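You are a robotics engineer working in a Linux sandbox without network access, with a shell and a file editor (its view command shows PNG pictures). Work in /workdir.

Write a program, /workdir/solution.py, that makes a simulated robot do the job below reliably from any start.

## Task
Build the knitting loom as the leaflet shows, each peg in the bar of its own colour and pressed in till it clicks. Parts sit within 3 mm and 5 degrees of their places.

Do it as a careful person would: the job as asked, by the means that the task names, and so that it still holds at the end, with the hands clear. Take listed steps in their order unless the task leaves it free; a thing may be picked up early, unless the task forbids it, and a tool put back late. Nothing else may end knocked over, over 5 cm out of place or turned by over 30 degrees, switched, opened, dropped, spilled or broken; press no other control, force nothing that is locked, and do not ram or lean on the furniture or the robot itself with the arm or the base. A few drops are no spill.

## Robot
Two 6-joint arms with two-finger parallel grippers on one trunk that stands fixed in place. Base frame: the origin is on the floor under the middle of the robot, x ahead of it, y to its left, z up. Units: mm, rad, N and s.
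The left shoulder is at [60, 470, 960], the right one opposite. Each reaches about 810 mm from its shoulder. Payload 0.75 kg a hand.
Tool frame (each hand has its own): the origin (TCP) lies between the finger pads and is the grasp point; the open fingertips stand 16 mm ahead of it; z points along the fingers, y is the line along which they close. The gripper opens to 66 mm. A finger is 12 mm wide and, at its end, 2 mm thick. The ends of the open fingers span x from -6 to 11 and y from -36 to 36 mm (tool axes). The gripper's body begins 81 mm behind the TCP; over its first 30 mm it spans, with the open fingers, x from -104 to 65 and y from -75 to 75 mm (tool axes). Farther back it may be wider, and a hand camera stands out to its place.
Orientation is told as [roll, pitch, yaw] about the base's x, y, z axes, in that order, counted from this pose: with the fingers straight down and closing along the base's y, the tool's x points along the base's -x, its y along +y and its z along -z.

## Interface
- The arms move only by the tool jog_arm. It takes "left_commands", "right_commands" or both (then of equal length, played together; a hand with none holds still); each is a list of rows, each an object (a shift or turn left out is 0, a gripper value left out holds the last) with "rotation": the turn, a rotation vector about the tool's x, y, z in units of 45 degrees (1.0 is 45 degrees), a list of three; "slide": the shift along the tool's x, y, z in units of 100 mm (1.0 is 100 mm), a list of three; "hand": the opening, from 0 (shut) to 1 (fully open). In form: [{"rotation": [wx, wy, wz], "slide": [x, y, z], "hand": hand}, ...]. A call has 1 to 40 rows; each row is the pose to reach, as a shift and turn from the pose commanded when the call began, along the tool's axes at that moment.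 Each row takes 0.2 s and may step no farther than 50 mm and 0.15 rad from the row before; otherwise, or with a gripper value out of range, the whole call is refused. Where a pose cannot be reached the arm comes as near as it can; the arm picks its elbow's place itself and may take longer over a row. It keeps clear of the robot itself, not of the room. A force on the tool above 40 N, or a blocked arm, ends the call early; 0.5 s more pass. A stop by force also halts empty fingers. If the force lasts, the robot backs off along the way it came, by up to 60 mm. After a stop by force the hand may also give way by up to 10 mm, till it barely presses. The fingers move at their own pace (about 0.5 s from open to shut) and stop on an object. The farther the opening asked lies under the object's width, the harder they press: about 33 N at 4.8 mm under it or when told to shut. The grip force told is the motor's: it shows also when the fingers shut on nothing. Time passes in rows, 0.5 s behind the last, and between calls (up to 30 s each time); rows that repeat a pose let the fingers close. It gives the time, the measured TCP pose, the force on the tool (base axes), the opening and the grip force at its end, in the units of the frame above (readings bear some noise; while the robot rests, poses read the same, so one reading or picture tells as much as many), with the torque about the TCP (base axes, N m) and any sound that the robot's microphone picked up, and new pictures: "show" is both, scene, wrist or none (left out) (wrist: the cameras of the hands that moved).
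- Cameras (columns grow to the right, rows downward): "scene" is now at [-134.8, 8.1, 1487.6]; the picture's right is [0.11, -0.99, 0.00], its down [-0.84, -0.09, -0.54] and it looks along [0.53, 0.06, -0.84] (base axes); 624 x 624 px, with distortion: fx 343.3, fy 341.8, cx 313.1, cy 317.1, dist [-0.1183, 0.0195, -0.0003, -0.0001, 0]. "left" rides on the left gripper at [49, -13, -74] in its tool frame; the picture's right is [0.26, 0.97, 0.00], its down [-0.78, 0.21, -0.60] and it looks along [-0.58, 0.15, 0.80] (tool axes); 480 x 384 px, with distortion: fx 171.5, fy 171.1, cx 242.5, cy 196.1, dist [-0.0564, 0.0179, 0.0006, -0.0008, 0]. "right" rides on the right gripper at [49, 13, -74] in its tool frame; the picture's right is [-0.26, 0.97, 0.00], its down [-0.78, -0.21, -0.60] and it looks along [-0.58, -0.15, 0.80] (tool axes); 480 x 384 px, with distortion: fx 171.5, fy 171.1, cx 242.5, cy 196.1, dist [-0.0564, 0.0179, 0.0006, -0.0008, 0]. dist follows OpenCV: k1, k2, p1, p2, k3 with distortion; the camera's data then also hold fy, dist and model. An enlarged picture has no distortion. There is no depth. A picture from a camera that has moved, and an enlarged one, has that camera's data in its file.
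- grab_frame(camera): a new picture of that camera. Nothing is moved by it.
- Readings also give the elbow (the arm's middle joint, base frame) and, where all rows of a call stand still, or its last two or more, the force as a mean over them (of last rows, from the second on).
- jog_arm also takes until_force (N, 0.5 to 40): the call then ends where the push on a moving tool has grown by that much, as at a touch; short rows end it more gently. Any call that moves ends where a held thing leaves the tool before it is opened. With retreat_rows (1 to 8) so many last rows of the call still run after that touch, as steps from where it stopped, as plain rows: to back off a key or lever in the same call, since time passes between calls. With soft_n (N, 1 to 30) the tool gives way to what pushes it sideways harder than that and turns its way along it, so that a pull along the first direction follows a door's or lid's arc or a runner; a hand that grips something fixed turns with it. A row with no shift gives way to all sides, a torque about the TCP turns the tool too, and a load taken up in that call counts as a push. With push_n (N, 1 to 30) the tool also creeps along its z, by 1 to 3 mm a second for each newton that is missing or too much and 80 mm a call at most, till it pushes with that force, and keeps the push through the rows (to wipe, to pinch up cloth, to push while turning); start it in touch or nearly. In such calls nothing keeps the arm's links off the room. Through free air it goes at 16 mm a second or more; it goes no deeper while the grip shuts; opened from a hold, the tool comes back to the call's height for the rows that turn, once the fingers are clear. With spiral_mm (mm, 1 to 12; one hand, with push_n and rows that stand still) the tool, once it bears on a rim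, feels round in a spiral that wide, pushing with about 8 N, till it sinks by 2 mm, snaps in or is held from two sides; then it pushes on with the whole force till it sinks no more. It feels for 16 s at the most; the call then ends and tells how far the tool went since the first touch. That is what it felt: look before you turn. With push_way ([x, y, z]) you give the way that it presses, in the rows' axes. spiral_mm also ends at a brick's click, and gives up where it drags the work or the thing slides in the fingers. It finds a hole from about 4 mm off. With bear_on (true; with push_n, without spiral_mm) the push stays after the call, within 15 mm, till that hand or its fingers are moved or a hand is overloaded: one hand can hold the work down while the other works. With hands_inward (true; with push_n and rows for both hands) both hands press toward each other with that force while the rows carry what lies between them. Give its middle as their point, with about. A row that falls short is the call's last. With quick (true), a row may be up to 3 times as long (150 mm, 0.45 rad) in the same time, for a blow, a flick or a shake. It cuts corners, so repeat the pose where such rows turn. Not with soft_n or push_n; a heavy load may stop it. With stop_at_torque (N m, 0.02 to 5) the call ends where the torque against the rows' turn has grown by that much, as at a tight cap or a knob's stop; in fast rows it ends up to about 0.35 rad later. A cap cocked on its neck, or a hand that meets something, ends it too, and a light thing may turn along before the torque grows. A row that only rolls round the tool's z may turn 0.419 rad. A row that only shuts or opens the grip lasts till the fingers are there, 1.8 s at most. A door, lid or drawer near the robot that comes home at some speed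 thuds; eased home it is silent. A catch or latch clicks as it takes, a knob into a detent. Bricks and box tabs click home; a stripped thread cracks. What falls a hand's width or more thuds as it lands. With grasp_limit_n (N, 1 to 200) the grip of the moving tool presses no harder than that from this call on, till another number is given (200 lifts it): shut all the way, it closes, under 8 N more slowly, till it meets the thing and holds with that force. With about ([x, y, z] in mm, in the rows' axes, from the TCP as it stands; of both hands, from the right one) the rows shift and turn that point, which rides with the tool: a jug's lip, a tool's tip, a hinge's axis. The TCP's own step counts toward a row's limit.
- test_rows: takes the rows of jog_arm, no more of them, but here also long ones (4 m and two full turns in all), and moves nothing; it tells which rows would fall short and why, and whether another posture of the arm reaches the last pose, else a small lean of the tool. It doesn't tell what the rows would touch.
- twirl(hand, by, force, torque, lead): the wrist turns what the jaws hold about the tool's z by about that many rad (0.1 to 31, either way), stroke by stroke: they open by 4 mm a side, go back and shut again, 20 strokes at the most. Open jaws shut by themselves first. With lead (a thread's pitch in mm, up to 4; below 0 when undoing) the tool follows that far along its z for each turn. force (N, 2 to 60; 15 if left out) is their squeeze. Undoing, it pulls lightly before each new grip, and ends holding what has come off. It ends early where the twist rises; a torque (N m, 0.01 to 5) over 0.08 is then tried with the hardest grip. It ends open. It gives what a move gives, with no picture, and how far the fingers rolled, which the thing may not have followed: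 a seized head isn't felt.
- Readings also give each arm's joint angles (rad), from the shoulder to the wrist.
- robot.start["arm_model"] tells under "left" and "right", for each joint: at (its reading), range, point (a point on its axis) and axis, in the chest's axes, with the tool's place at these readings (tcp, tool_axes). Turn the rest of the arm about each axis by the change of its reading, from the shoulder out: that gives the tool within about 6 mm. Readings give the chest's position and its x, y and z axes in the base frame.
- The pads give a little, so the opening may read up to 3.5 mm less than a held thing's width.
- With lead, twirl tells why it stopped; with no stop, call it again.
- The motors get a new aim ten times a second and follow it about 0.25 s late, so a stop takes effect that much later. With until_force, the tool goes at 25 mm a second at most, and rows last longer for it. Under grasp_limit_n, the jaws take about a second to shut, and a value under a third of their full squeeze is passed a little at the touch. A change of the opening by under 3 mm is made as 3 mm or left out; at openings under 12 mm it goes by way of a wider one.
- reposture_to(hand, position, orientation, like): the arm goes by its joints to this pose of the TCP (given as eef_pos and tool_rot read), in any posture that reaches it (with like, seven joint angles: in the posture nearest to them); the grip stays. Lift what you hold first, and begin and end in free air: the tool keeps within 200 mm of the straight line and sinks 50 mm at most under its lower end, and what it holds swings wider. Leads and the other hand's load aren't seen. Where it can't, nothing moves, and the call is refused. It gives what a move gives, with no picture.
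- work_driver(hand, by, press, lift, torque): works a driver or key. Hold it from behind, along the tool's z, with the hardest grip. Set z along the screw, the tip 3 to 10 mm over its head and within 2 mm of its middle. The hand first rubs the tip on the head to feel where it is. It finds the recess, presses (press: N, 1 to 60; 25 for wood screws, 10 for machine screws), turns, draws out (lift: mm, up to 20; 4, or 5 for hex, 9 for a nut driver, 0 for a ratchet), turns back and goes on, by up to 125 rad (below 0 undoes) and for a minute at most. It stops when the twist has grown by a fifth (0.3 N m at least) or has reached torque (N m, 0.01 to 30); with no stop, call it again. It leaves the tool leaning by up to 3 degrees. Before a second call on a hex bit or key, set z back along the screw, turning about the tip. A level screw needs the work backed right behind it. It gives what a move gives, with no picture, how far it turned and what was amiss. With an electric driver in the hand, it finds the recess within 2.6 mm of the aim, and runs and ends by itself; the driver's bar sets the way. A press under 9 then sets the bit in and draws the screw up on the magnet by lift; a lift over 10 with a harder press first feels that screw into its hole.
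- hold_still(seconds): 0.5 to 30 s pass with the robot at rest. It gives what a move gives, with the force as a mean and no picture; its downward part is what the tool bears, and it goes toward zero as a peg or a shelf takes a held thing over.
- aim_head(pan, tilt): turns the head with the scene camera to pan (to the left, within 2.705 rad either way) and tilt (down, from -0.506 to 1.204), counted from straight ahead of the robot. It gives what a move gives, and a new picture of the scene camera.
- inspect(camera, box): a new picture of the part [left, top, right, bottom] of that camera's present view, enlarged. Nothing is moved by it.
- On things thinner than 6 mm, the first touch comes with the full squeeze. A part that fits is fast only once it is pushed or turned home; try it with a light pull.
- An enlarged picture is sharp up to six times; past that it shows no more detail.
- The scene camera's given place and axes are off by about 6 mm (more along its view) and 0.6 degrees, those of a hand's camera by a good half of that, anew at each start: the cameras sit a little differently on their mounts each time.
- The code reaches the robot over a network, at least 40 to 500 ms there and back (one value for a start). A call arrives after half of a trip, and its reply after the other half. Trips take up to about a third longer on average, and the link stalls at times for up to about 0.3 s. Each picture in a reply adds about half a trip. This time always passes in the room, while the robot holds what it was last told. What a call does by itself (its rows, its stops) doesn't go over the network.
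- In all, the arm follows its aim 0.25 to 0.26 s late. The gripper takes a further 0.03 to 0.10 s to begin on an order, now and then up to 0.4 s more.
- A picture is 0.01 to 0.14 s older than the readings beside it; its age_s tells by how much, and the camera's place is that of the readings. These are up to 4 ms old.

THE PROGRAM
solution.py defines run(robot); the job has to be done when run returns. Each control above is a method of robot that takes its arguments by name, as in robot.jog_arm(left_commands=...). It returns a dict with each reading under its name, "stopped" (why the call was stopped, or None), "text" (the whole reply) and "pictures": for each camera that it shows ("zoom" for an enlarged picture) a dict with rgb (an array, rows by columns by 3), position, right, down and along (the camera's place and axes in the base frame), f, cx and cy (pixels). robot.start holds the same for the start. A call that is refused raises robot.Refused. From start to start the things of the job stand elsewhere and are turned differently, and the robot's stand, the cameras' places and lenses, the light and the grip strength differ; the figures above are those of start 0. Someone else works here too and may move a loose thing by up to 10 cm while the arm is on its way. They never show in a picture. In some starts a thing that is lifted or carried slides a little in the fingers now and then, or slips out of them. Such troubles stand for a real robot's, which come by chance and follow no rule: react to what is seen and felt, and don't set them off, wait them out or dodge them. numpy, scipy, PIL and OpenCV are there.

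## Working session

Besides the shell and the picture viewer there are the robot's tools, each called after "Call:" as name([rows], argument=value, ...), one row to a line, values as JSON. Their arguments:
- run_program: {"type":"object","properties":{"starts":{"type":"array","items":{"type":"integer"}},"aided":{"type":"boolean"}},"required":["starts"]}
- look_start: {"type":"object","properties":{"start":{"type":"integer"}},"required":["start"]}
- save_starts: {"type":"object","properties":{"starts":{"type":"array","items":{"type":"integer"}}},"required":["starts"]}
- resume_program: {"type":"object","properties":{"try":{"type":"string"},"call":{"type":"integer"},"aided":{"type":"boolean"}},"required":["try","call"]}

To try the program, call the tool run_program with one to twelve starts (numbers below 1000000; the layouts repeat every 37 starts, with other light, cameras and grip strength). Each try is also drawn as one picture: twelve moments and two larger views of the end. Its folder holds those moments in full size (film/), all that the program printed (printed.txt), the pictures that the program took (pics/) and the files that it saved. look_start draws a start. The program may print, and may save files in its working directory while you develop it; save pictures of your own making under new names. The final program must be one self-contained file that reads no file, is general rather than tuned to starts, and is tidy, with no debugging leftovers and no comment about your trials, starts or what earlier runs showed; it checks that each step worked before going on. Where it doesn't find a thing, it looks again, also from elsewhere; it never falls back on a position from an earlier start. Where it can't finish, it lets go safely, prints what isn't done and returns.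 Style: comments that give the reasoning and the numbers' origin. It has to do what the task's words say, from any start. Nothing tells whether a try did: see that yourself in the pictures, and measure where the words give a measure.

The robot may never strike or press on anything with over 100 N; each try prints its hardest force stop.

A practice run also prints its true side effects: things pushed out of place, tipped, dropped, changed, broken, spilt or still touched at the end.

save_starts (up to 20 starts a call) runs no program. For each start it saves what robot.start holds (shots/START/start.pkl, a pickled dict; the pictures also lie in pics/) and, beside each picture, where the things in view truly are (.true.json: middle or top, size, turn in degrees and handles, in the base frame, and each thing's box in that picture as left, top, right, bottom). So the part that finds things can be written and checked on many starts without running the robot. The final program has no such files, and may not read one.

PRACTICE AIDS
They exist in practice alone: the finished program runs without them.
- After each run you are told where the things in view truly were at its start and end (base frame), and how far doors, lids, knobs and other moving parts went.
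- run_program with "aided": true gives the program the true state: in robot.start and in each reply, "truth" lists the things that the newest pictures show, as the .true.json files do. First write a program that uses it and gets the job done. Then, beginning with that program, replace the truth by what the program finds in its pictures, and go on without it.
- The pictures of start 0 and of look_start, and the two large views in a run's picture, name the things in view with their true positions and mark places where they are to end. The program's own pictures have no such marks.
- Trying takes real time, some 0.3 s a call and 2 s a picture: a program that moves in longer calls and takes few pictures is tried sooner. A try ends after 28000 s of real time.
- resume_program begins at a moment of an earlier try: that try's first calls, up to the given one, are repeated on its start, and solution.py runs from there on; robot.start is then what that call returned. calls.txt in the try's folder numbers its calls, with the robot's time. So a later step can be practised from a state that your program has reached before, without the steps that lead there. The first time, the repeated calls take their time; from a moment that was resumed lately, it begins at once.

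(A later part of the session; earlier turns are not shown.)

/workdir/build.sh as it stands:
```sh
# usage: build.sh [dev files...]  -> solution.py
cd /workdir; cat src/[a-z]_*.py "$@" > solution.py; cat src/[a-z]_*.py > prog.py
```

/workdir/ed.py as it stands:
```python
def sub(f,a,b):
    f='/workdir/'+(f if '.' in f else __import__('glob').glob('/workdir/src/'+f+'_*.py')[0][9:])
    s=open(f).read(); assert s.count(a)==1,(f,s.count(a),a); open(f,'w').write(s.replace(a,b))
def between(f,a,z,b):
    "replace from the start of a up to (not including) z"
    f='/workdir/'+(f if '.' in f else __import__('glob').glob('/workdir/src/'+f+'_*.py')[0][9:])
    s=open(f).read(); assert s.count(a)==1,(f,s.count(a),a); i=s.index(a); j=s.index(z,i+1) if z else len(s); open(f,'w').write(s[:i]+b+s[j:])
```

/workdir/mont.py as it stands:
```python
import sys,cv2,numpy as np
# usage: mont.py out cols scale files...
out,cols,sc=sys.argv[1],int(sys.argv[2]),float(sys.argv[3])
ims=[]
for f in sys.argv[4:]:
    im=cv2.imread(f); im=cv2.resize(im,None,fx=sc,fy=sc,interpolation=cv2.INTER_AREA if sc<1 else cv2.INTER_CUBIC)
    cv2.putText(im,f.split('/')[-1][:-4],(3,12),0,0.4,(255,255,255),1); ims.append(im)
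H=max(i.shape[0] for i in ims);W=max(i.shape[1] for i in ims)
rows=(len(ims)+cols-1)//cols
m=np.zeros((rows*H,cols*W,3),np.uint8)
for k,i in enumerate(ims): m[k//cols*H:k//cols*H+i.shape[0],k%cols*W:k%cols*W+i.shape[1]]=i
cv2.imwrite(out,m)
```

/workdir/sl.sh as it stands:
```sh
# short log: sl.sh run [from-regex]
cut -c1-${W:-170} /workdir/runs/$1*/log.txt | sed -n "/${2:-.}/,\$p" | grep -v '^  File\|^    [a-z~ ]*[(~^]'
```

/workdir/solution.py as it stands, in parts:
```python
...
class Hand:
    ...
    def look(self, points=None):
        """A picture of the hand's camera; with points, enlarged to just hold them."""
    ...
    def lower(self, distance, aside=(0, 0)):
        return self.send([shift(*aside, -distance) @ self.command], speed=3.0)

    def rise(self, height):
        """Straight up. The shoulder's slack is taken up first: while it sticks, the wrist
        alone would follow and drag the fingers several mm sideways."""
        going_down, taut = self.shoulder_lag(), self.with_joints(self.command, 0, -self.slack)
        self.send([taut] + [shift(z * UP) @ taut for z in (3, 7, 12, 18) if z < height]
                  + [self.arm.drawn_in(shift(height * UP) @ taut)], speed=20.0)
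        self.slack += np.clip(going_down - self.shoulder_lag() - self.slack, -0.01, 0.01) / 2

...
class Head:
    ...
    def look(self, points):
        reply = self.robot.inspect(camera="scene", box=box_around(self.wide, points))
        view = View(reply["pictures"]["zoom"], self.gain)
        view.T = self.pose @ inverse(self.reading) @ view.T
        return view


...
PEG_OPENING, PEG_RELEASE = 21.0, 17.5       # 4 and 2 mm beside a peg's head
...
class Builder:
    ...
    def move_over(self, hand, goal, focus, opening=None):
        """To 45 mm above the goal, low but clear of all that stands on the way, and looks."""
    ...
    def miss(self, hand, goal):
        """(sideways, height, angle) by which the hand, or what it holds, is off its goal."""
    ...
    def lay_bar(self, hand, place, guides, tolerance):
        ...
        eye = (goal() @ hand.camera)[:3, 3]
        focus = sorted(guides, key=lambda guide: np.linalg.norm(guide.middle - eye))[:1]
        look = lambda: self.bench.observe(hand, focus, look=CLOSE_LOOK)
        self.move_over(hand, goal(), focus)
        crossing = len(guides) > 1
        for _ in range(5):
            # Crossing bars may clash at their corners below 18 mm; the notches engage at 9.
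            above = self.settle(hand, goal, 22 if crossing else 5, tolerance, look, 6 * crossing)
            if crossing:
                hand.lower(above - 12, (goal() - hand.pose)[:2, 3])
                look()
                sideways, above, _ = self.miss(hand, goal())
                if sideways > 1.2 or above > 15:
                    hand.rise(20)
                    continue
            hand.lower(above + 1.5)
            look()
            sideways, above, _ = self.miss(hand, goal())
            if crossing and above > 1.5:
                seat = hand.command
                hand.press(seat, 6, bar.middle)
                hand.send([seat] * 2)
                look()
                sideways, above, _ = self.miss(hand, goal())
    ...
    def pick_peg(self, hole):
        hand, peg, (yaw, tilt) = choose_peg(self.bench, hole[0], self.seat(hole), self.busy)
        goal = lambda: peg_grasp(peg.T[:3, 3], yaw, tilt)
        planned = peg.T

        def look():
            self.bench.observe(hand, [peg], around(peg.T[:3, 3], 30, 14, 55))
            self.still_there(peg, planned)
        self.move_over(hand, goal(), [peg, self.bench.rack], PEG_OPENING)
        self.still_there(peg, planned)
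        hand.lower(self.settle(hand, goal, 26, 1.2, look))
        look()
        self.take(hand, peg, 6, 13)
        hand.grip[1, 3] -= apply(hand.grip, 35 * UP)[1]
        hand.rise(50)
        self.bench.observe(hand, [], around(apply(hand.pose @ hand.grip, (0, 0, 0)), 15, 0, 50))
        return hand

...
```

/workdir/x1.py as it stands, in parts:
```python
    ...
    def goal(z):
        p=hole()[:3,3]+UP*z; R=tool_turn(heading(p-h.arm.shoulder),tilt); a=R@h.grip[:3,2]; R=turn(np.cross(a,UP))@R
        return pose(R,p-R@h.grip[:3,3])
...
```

```bash
cd /workdir; cat ed.py replay.py reg.py; ls runs | tail -20; ls /tmp/*.py
```

```text
def sub(f,a,b):
    f='/workdir/'+(f if '.' in f else __import__('glob').glob('/workdir/src/'+f+'_*.py')[0][9:])
    s=open(f).read(); assert s.count(a)==1,(f,s.count(a),a); open(f,'w').write(s.replace(a,b))
def between(f,a,z,b):
    "replace from the start of a up to (not including) z"
    f='/workdir/'+(f if '.' in f else __import__('glob').glob('/workdir/src/'+f+'_*.py')[0][9:])
    s=open(f).read(); assert s.count(a)==1,(f,s.count(a),a); i=s.index(a); j=s.index(z,i+1) if z else len(s); open(f,'w').write(s[:i]+b+s[j:])
import sys,pickle,glob
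exec(open('/workdir/prog.py').read()); exec(open('/workdir/dbg.py').read())
SH={c:bar_shape(c) for c in NAMES}; RK=rack_shape(); PG=PegShape()
def load(run):
    d=glob.glob('/workdir/runs/'+run+'*')[0] if not run.startswith('/') else run; S=[]; f=open(d+'/states.pkl','rb')
    while True:
        try: S.append(pickle.load(f))
        except EOFError: break
    calls=[int(l.split()[0]) for l in open(d+'/calls.txt') if l.split()[0].isdigit() and l.split()[3] in('grab_frame','inspect','aim_head')]
    pics=[p for p in sorted(glob.glob(d+'/pics/*.png'),key=lambda p:int(os.path.basename(p).split('_')[0])) if '/000_' not in p]
    m=dict(zip(calls[-len(pics):],pics))
    for s in S: s['pic']=m.get(s['call'])
    return S
def after(s):
    v=View(loadpic(s['pic']),s['gain']); v.T=s['T']; parts=[]
    for n,c,T,fo,held in s['parts']:
        p=Part(PG if 'peg' in n else SH[c] if 'bar' in n else RK,T); p.colour=c; p.focus,p.isheld=fo,held; parts.append(p)
    return v,parts,[Part(FingerShape(s['opening']),s['pose'])] if s['opening'] else []
PAL=np.array([(128,128,128),(160,160,0),(200,120,255),(0,230,230),(200,0,130),(60,110,170),(0,0,0),(255,255,255)],np.uint8)
def lab(v,sc=1.5): return cv2.resize(PAL[v.labels],None,fx=sc,fy=sc,interpolation=cv2.INTER_NEAREST)
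def before(s):
    q=s['pre']; b=Bench(); P=[]
    for n,c,T,h in q['parts']:
        p=Part(PG if 'peg' in n else SH[c] if 'bar' in n else RK,T); p.colour=c; P.append(p)
        if 'peg' in n: b.pegs.append(p)
        elif 'bar' in n: b.bars[c]=p
        else: b.rack=p
    for p,(n,c,T,h) in zip(P,q['parts']): p.host=P[h] if h>=0 else None
    for side,h in zip(('left','right'),q['held']):
        hand=Hand.__new__(Hand); hand.side=side; hand.held=P[h] if h>=0 else None; b.hands.append(hand)
    eye=b.hands[q['side']=='right'] if q['side'] else Head(None)
    eye.__dict__.update({k:(x.copy() if hasattr(x,'copy') else x) for k,x in q['eye'].items()})
    v=View(loadpic(s['pic']),s['gain']); v.T=q['T']
    return b,eye,v,[P[i] for i in q['focus']],q['look']
# regression of match() on recorded pictures: reg.py RUNPREFIX EVERY
exec(open('/workdir/replay.py').read())
from multiprocessing import Pool
cv2.setNumThreads(1)
def one(a):
    run,i,s=a
    b,eye,v,focus,look=before(s); t=time.time(); ok=b.match(eye,v,focus,look); t=time.time()-t
    kind=[('held ' if p is eye.held else '')+p.name.split()[-1]+(' z' if 'zoom' in s['pic'] else ' w') for p in focus]
    out=[(k,p.seen,p.support,run[-10:],i+1,p.name) for k,p in zip(kind,focus)]
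    fp=[]
    if ok:   # the same part pushed 4 mm aside must not pass
        parts=b.standing()+([eye.held] if eye.held else [])
        for k,p in zip(kind,focus):
            T=p.T; p.T=shift(3,3,0)@T; fit(v,parts,[Freedom([p],[.01]*6)],(2,),[eye.fingers()]); fp.append((k,p.support if p.seen>=20 else 0)); p.T=T
    return out,fp,t
jobs=[]
for d in sorted(glob.glob('/workdir/runs/'+sys.argv[1]+'*')):
    S=load(d); jobs+=[(d,i,s) for i,s in enumerate(S) if s['pre']['side'] and i%int(sys.argv[2])==0]
R=Pool(2).map(one,jobs)
rows=[r for o,_,_ in R for r in o]; fps=[r for _,f,_ in R for r in f]; print('time',np.mean([t for _,_,t in R]))
for k in sorted({r[0] for r in rows}):
    a=np.array([r[1:3] for r in rows if r[0]==k]); print(k.ljust(12),len(a),'seen',np.percentile(a[:,0],[0,5,50]),'support',np.percentile(a[:,1],[0,2,10,50]),'false',np.percentile([f[1] for f in fps if f[0]==k]+[0],[50,95,100]))
print(*['%s %d %.2f %s:%d %s'%r for r in sorted(rows,key=lambda r:r[2])[:10]],sep='\n')
018_start0
019_start0
020_start0
021_start0
022_start0
022_start17
022_start4
023_start0
023_start4
024_start0
024_start17
024_start4
025_start1
025_start2
025_start3
025_start4
025_start5
025_start6
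025_start7
025_start8
/tmp/a1.py
/tmp/ff.py
/tmp/q.py
/tmp/q2.py
/tmp/q3.py
/tmp/q4.py
/tmp/q5.py
/tmp/q6.py
/tmp/q7.py
/tmp/r1.py
/tmp/r2.py
/tmp/r3.py
/tmp/r4.py
/tmp/st.py
```

View /workdir/start0/pics/000_scene.png

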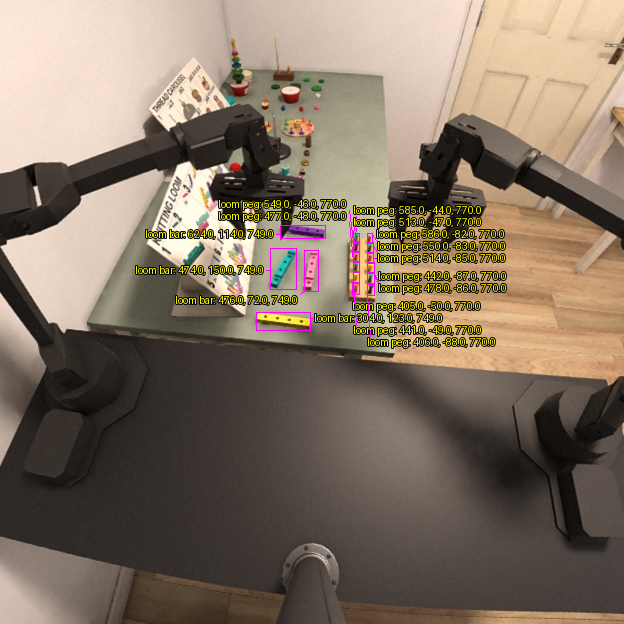

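```bash
cd /workdir && W=200 sh sl.sh 025_start5 | tail -75; cat /tmp/st.py
```

```text
 v011 c37 l close w OK [10.  15.4  1.3 -0.7  0.6 -2.2] tealbarb 321:0.99  
      miss 1.39 h22.8 a0.4 F[ 3. -2.  4.] w31.8 lag[-1.6  3.4 -6.7] 
 v012 c39 l close w OK [10.  15.5  1.  -0.8  0.8 -2.1] tealbarb 283:0.95  
      seek_held 201:0.89 [ 3.11  0.04 19.59] x[-57.29  -0.63  -0.7 ] z[  0.7   -0.07 -57.3 ] w18.9 
lay_bar c42 t64 left
 v013 c45 l wide w OK [10.1 15.5  1.1 -0.8  0.8 -2.2] tealbarb 201:0.87  grip [ 3.1  0.  19.7] [  1.  -0. -57.]
 v014 c47 l close w OK [10.1 15.5  1.1 -0.8  0.8 -2.2] tealbarb 201:0.85  grip [ 3.1  0.  19.6] [  1.   0. -57.]
      miss 1.57 h5.5 a0.4 F[ 2. -2.  3.] w18.9 lag[-1.2  4.3 -6.6] 
 v015 c49 l close w OK [10.1 15.5  1.1 -0.8  0.8 -2.2] tealbarb 202:0.91  grip [ 3.1  0.  19.6] [  1.   0. -57.]
      miss 0.89 h-0.1 a0.3 F[ 1. -3.  3.] w18.9 lag[-1.2  4.3 -6.6] 
 v016 c52 l wide w OK [ 9.4 14.9  1.1 -0.6  0.8 -2.3] tealbarb 324:0.98  
pick_bar c52 t77 pink bar
      choose_bar_grasp left [-10.07   0.    21.53] z[ 0.3   0.   -0.96] y[0. 1. 0.] True strain 0.8 
 v017 c55 l wide w OK [11.3 16.5 -0.2  0.6  1.  -2.1] pinkbarb 314:0.97  
 v018 c57 l close w OK [11.6 16.5 -0.6  0.5  0.8 -2.1] pinkbarb 309:0.94  
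      miss 0.43 h21.8 a0.3 F[ 1. -2.  4.] w31.8 lag[-0.5  3.4 -7.6] 
 v019 c59 l close w OK [11.6 16.5 -0.6  0.5  0.8 -2.1] pinkbarb 297:0.93  
      seek_held 222:0.82 [ 0.92 -0.3  32.75] x[-54.28  -0.24  18.34] z[-18.35   0.59 -54.28] w19.2 
lay_bar c62 t90 left
 v020 c65 l wide w OK [10.9 15.4  0.8  1.4  1.1 -1.9] tealbarb 273:0.76 pinkbarb 223:0.92  grip [ 1.  -0.2 33.1] [-18.   1. -54.]
 v021 c67 l close w OK [11.3 15.3  0.7  1.4  1.3 -1.9] tealbarb 160:0.76 pinkbarb 222:0.85  grip [ 1.  -0.2 33. ] [-19.   1. -54.]
      miss 0.72 h4.1 a0.3 F[ 1. -2.  3.] w19.2 lag[-0.1  3.5 -7.6] 
 v022 c69 l close w OK [11.3 15.5  0.5  1.4  1.3 -1.8] tealbarb 152:0.77 pinkbarb 222:0.89  grip [ 1.  -0.2 33. ] [-19.   1. -54.]
      miss 1.66 h4.3 a0.3 F[-0. -0.  2.] w19.2 lag[-0.   3.  -7.3] 
 v023 c71 l close w OK [11.3 15.2  1.1  1.4  1.4 -1.8] tealbarb 153:0.83 pinkbarb 222:0.89  grip [ 1.  -0.3 33. ] [-18.   1. -54.]
      miss 1.49 h5.6 a0.2 F[ 0. -1.  3.] w19.2 lag[ 0.   3.5 -7.3] 
 v024 c73 l close w OK [11.4 15.3  1.   1.4  1.5 -1.8] tealbarb 160:0.78 pinkbarb 222:0.91  grip [ 1.  -0.2 33. ] [-19.   1. -54.]
      miss 1.35 h4.6 a0.3 F[ 1. -2.  3.] w19.2 lag[-0.3  3.1 -7.1] 
 v025 c75 l close w OK [11.5 15.2  0.5  1.4  1.6 -1.8] tealbarb 163:0.81 pinkbarb 222:0.88  grip [ 1.  -0.2 33.1] [-18.   1. -54.]
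      miss 0.87 h3.2 a0.1 F[ 0. -2.  2.] w19.2 lag[-0.7  3.  -6.4] 
 v026 c77 l close w OK [11.4 15.4  0.6  1.4  1.6 -1.8] tealbarb 156:0.84 pinkbarb 222:0.87  grip [ 1.1 -0.3 33.1] [-19.   1. -54.]
      miss 1.26 h1.3 a0.3 F[ 0. -1.  5.] w19.2 lag[-0.7  3.  -6.4] 
 v027 c80 l close w OK [11.4 15.5  0.3  1.4  1.7 -1.8] tealbarb 162:0.77 pinkbarb 221:0.91  grip [ 1.2 -0.2 33.2] [-19.   1. -54.]
      miss 1.09 h4.1 a0.3 F[ 0. -1.  2.] w19.2 lag[-0.5  2.7 -6. ] 
 v028 c82 l close w OK [11.6 15.2  0.6  1.4  1.7 -1.8] tealbarb 153:0.84 pinkbarb 219:0.89  grip [ 1.2 -0.3 33.1] [-19.   1. -54.]
      miss 0.80 h5.6 a0.3 F[ 0. -1.  3.] w19.2 lag[-0.8  2.4 -6.1] 
 v029 c84 l close w OK [11.5 15.4  0.5  1.5  1.8 -1.8] tealbarb 154:0.84 pinkbarb 221:0.89  grip [ 1.2 -0.2 33.2] [-19.   1. -54.]
      miss 0.82 h6.3 a0.1 F[ 0. -1.  3.] w19.2 lag[-0.4  2.7 -6.8] 
 v030 c86 l close w OK [11.5 15.4  0.3  1.5  1.8 -1.8] tealbarb 155:0.81 pinkbarb 216:0.93  grip [ 1.4 -0.2 33.3] [-20.   1. -54.]
      miss 0.64 h1.2 a0.7 F[-2.  0.  8.] w19.2 lag[-0.4  2.7 -6.8] 
 v031 c89 l wide w OK [11.1 14.9  0.4  1.6  1.5 -2. ] tealbarb 280:0.67 pinkbarb 308:0.91  
pick_bar c89 t128 yellow bar
      choose_bar_grasp left [-3.  0. 20.] z[ 0.  0. -1.] y[-0. -1.  0.] True strain 0.0 
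 v032 c92 l wide w OK [11.7 15.3  1.9 -0.7  1.  -2.1] yellowbb 311:0.80  
 v033 c94 l close w OK [11.7 15.3  1.6 -0.8  1.1 -2.1] yellowbb 311:0.84  
      miss 0.87 h22.0 a0.2 F[ 1. -2.  3.] w32.1 lag[ 0.2  3.1 -6.9] 
 v034 c96 l close w OK [12.  15.5  1.4 -0.7  1.1 -2.1] yellowbb 289:0.73  
      seek_held 193:0.80 [ 2.87  0.2  17.21] x[57.3   0.51  0.5 ] z[  0.51  -0.24 -57.3 ] w18.9 
lay_bar c99 t146 left
 v035 c102 l wide w OK [11.2 15.7  1.6 -1.   1.  -2.3] tealbarb 219:0.98 yellowbb 192:0.90  grip [ 3.2  0.2 17.1] [ -1.  -0. -57.]
 v036 c104 l close w OK [11.3 15.7  1.8 -1.1  1.  -2.3] tealbarb 207:0.97 yellowbb 191:0.92  grip [ 3.2  0.1 16.9] [ -1.  -0. -57.]
      miss 2.25 h21.8 a0.2 F[ 1. -2.  4.] w18.9 lag[ 0.   4.1 -6.8] 
 v037 c106 l close w OK [11.2 15.7  1.7 -1.1  1.  -2.3] tealbarb 210:0.97 yellowbb 191:0.93  grip [ 3.2  0.1 16.9] [ -1.  -0. -57.]
      miss 0.76 h20.9 a0.1 F[ 1. -3.  3.] w18.9 lag[-0.4  4.1 -6.3] 
 v038 c108 l close w OK [11.2 15.6  1.6 -1.   1.  -2.3] tealbarb 201:0.97 yellowbb 191:0.90  grip [ 3.2  0.1 16.9] [ -1.   0. -57.]
      miss 1.08 h13.1 a0.2 F[ 2. -3.  2.] w18.9 lag[-0.4  4.1 -6.3] 
 v039 c110 l close w NO [11.2 15.6  1.6 -1.   1.  -2.3] tealbarb 173:0.36 yellowbb 187:0.92  grip [ 3.2  0.1 16.9] [ -1.   0. -57.]
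 v040 c110 l FIRST w NO [11.2 15.6  1.6 -1.   1.  -2.3] tealbarb 167:0.37 yellowbb 174:0.92  grip [ 3.2  0.1 16.9] [ -1.   0. -57.]
      seek teal bar False 351.2 108.4 0.3 151:0.07 (1.3s)
 v041 c110 l wide w NO [11.2 15.6  1.6 -1.   1.  -2.3] tealbarb 165:0.37 yellowbb 182:0.95  grip [ 3.2  0.1 16.9] [ -1.   0. -57.]
Traceback (most recent call last):
<run_path>.Trouble: cannot make out the teal bar

END calls 110 clock 161.5 real 144
import pickle,sys,numpy as np,glob
np.set_printoptions(suppress=True,precision=2,linewidth=200)
d=glob.glob('/workdir/runs/'+sys.argv[1]+'*')[0]
f=open(d+'/states.pkl','rb'); S=[]
while True:
    try: S.append(pickle.load(f))
    except EOFError: break
for i in range(int(sys.argv[2]),int(sys.argv[3])+1):
    s=S[i-1]
    print(i,'c',s['call'],'hand',s['pose'][:3,3],' | '.join('%s %.1f %.1f %.1f %.1f'%(n[:4],T[0,3],T[1,3],T[2,3]-740,np.degrees(np.arctan2(T[1,0],T[0,0]))) for n,c,T,fo,h in s['parts'] if 'bar' in n or h))
```

```bash
cd /workdir && python3 /tmp/st.py 025_start5 26 39; ls runs/025_start5; cd runs/025_start5; python3 ../../mont.py ../../m.png 3 0.7 v030.jpg v031.jpg v035.jpg v037.jpg v038.jpg v039.jpg
```

```text
26 c 77 hand [343.12  18.77 772.73] teal 351.5 109.0 -0.0 0.1 | yell 353.3 183.6 -0.0 17.7 | purp 610.4 156.8 0.0 -82.4 | pink 352.8 19.2 1.0 0.1
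27 c 80 hand [341.35  19.31 775.6 ] teal 351.5 108.9 -0.0 -0.0 | yell 353.3 183.6 -0.0 17.7 | purp 610.4 156.8 0.0 -82.4 | pink 351.1 19.8 3.9 0.2
28 c 82 hand [342.23  18.7  777.17] teal 351.5 108.9 -0.0 -0.1 | yell 353.3 183.6 -0.0 17.7 | purp 610.4 156.8 0.0 -82.4 | pink 352.1 19.0 5.5 -0.3
29 c 84 hand [340.64  18.16 777.92] teal 351.5 108.9 -0.0 -0.1 | yell 353.3 183.6 -0.0 17.7 | purp 610.4 156.8 0.0 -82.4 | pink 350.5 18.6 6.2 -0.2
30 c 86 hand [341.16  17.9  772.53] teal 351.6 108.8 -0.0 -0.2 | yell 353.3 183.6 -0.0 17.7 | purp 610.4 156.8 0.0 -82.4 | pink 350.9 18.3 0.7 -0.3
31 c 89 hand [340.7   18.66 827.28] teal 351.6 108.6 -0.0 0.1 | pink 351.0 18.7 0.0 -0.3 | yell 353.3 183.6 -0.0 17.7 | purp 610.4 156.8 0.0 -82.4
32 c 92 hand [350.88 182.66 806.47] teal 351.4 108.3 -0.0 0.7 | pink 351.7 18.6 -0.0 0.2 | yell 353.4 183.7 -0.0 17.4 | purp 610.4 156.8 0.0 -82.4
33 c 94 hand [349.7  183.   781.97] teal 351.3 108.3 -0.0 0.6 | pink 351.6 18.6 0.0 0.1 | yell 353.4 183.8 -0.0 17.3 | purp 610.4 156.8 0.0 -82.4
34 c 96 hand [349.36 184.23 757.74] teal 351.1 108.3 -0.0 0.2 | pink 350.9 18.6 0.0 -0.2 | yell 353.0 183.6 -0.0 17.4 | purp 610.4 156.8 0.0 -82.4
35 c 102 hand [304.36  59.07 802.57] teal 351.3 108.2 -0.0 0.4 | pink 351.5 18.6 0.0 0.2 | purp 610.4 156.8 0.0 -82.4 | yell 304.4 62.4 45.5 90.0
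36 c 104 hand [308.06  61.33 778.65] teal 351.1 108.2 -0.0 0.3 | pink 351.2 18.8 0.0 0.0 | purp 610.4 156.8 0.0 -82.4 | yell 308.1 64.3 21.7 90.0
37 c 106 hand [306.91  60.41 777.81] teal 351.2 108.1 -0.0 0.4 | pink 351.3 18.8 0.0 0.0 | purp 610.4 156.8 0.0 -82.4 | yell 307.0 63.4 20.9 90.1
38 c 108 hand [306.28  61.69 770.04] teal 351.2 108.4 -0.0 0.3 | pink 351.2 19.0 -0.0 -0.0 | purp 610.4 156.8 0.0 -82.4 | yell 306.4 64.7 13.1 90.1
39 c 110 hand [305.87  59.25 762.32] teal 351.2 108.4 -0.0 0.3 | pink 351.2 19.0 -0.0 -0.0 | purp 610.4 156.8 0.0 -82.4 | yell 306.0 62.1 5.4 90.1
calls.txt
film
film.png
log.txt
pics
printed.txt
solution.py
st
states.pkl
v001.jpg
v002.jpg
v003.jpg
v004.jpg
v005.jpg
v006.jpg
v007.jpg
v008.jpg
v009.jpg
v010.jpg
v011.jpg
v012.jpg
v013.jpg
v014.jpg
v015.jpg
v016.jpg
v017.jpg
v018.jpg
v019.jpg
v020.jpg
v021.jpg
v022.jpg
v023.jpg
v024.jpg
v025.jpg
v026.jpg
v027.jpg
v028.jpg
v029.jpg
v030.jpg
v031.jpg
v032.jpg
v033.jpg
v034.jpg
v035.jpg
v036.jpg
v037.jpg
v038.jpg
v039.jpg
v040.jpg
v041.jpg
```

View /workdir/m.png

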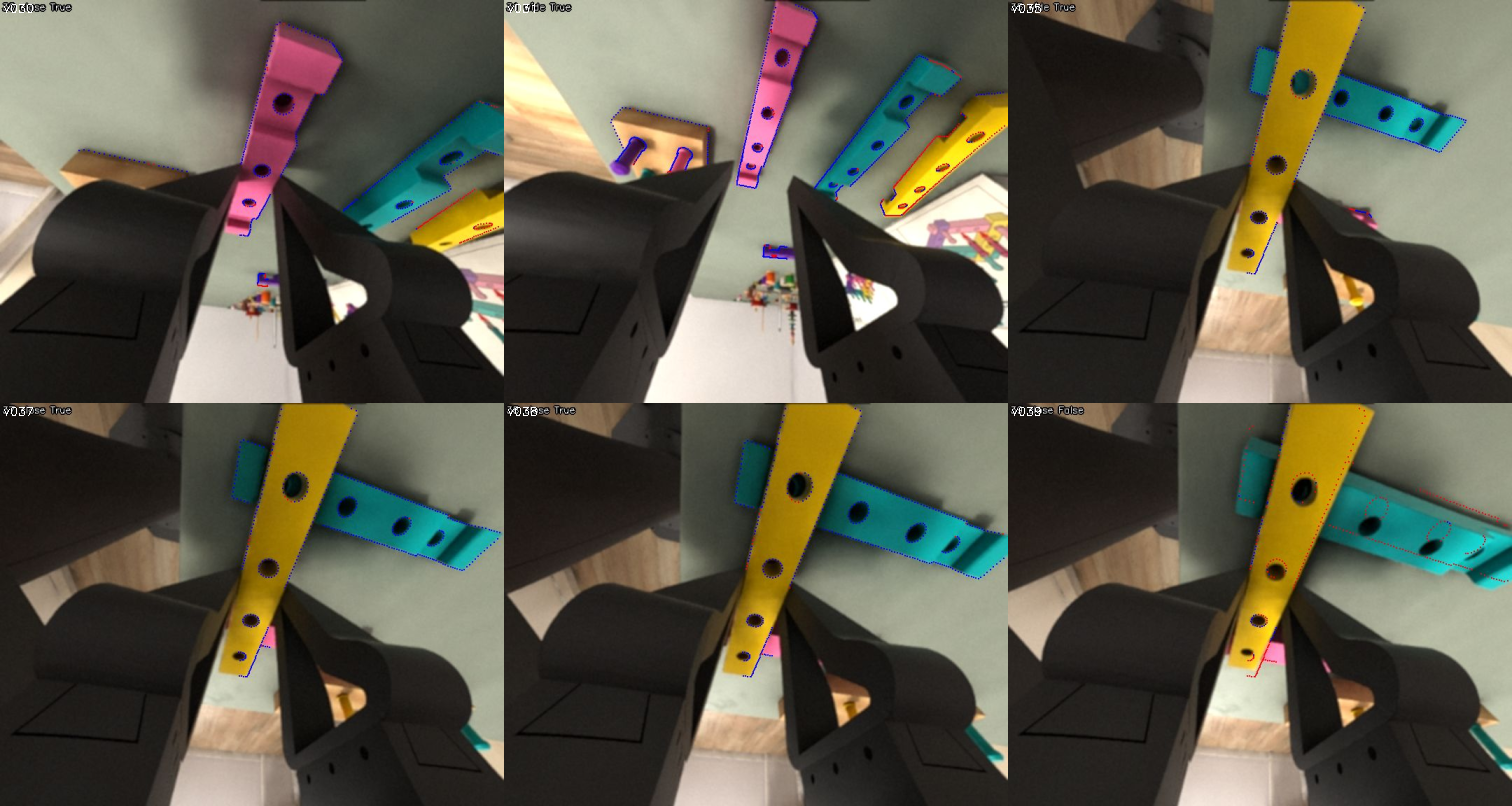

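```bash
cd /workdir && cat > /tmp/e.py <<'EOF'
from ed import *
between('g','''            if crossing:
                hand.lower(above - 12''','''            hand.lower(above + 1.5)''','''            for height, allowed in ((12, 1.0), (6, 2.0)) if crossing else ():
                hand.lower(above - height, (goal() - hand.pose)[:2, 3] * (height > 9))
                look()
                sideways, above, _ = self.miss(hand, goal())
                if sideways > allowed or above > height + 2.5:
                    above = None
                    break
            if above is None:
                hand.rise(20)
                continue
''')
sub('g','self.move_over(hand, goal(), [peg, self.bench.rack], PEG_OPENING)','self.move_over(hand, goal(), [self.bench.rack], PEG_OPENING)')
EOF
python3 /tmp/e.py && sh build.sh dbg.py hooks.py && python3 -c "exec(open('/workdir/solution.py').read())"
```

```text
(no output)
```

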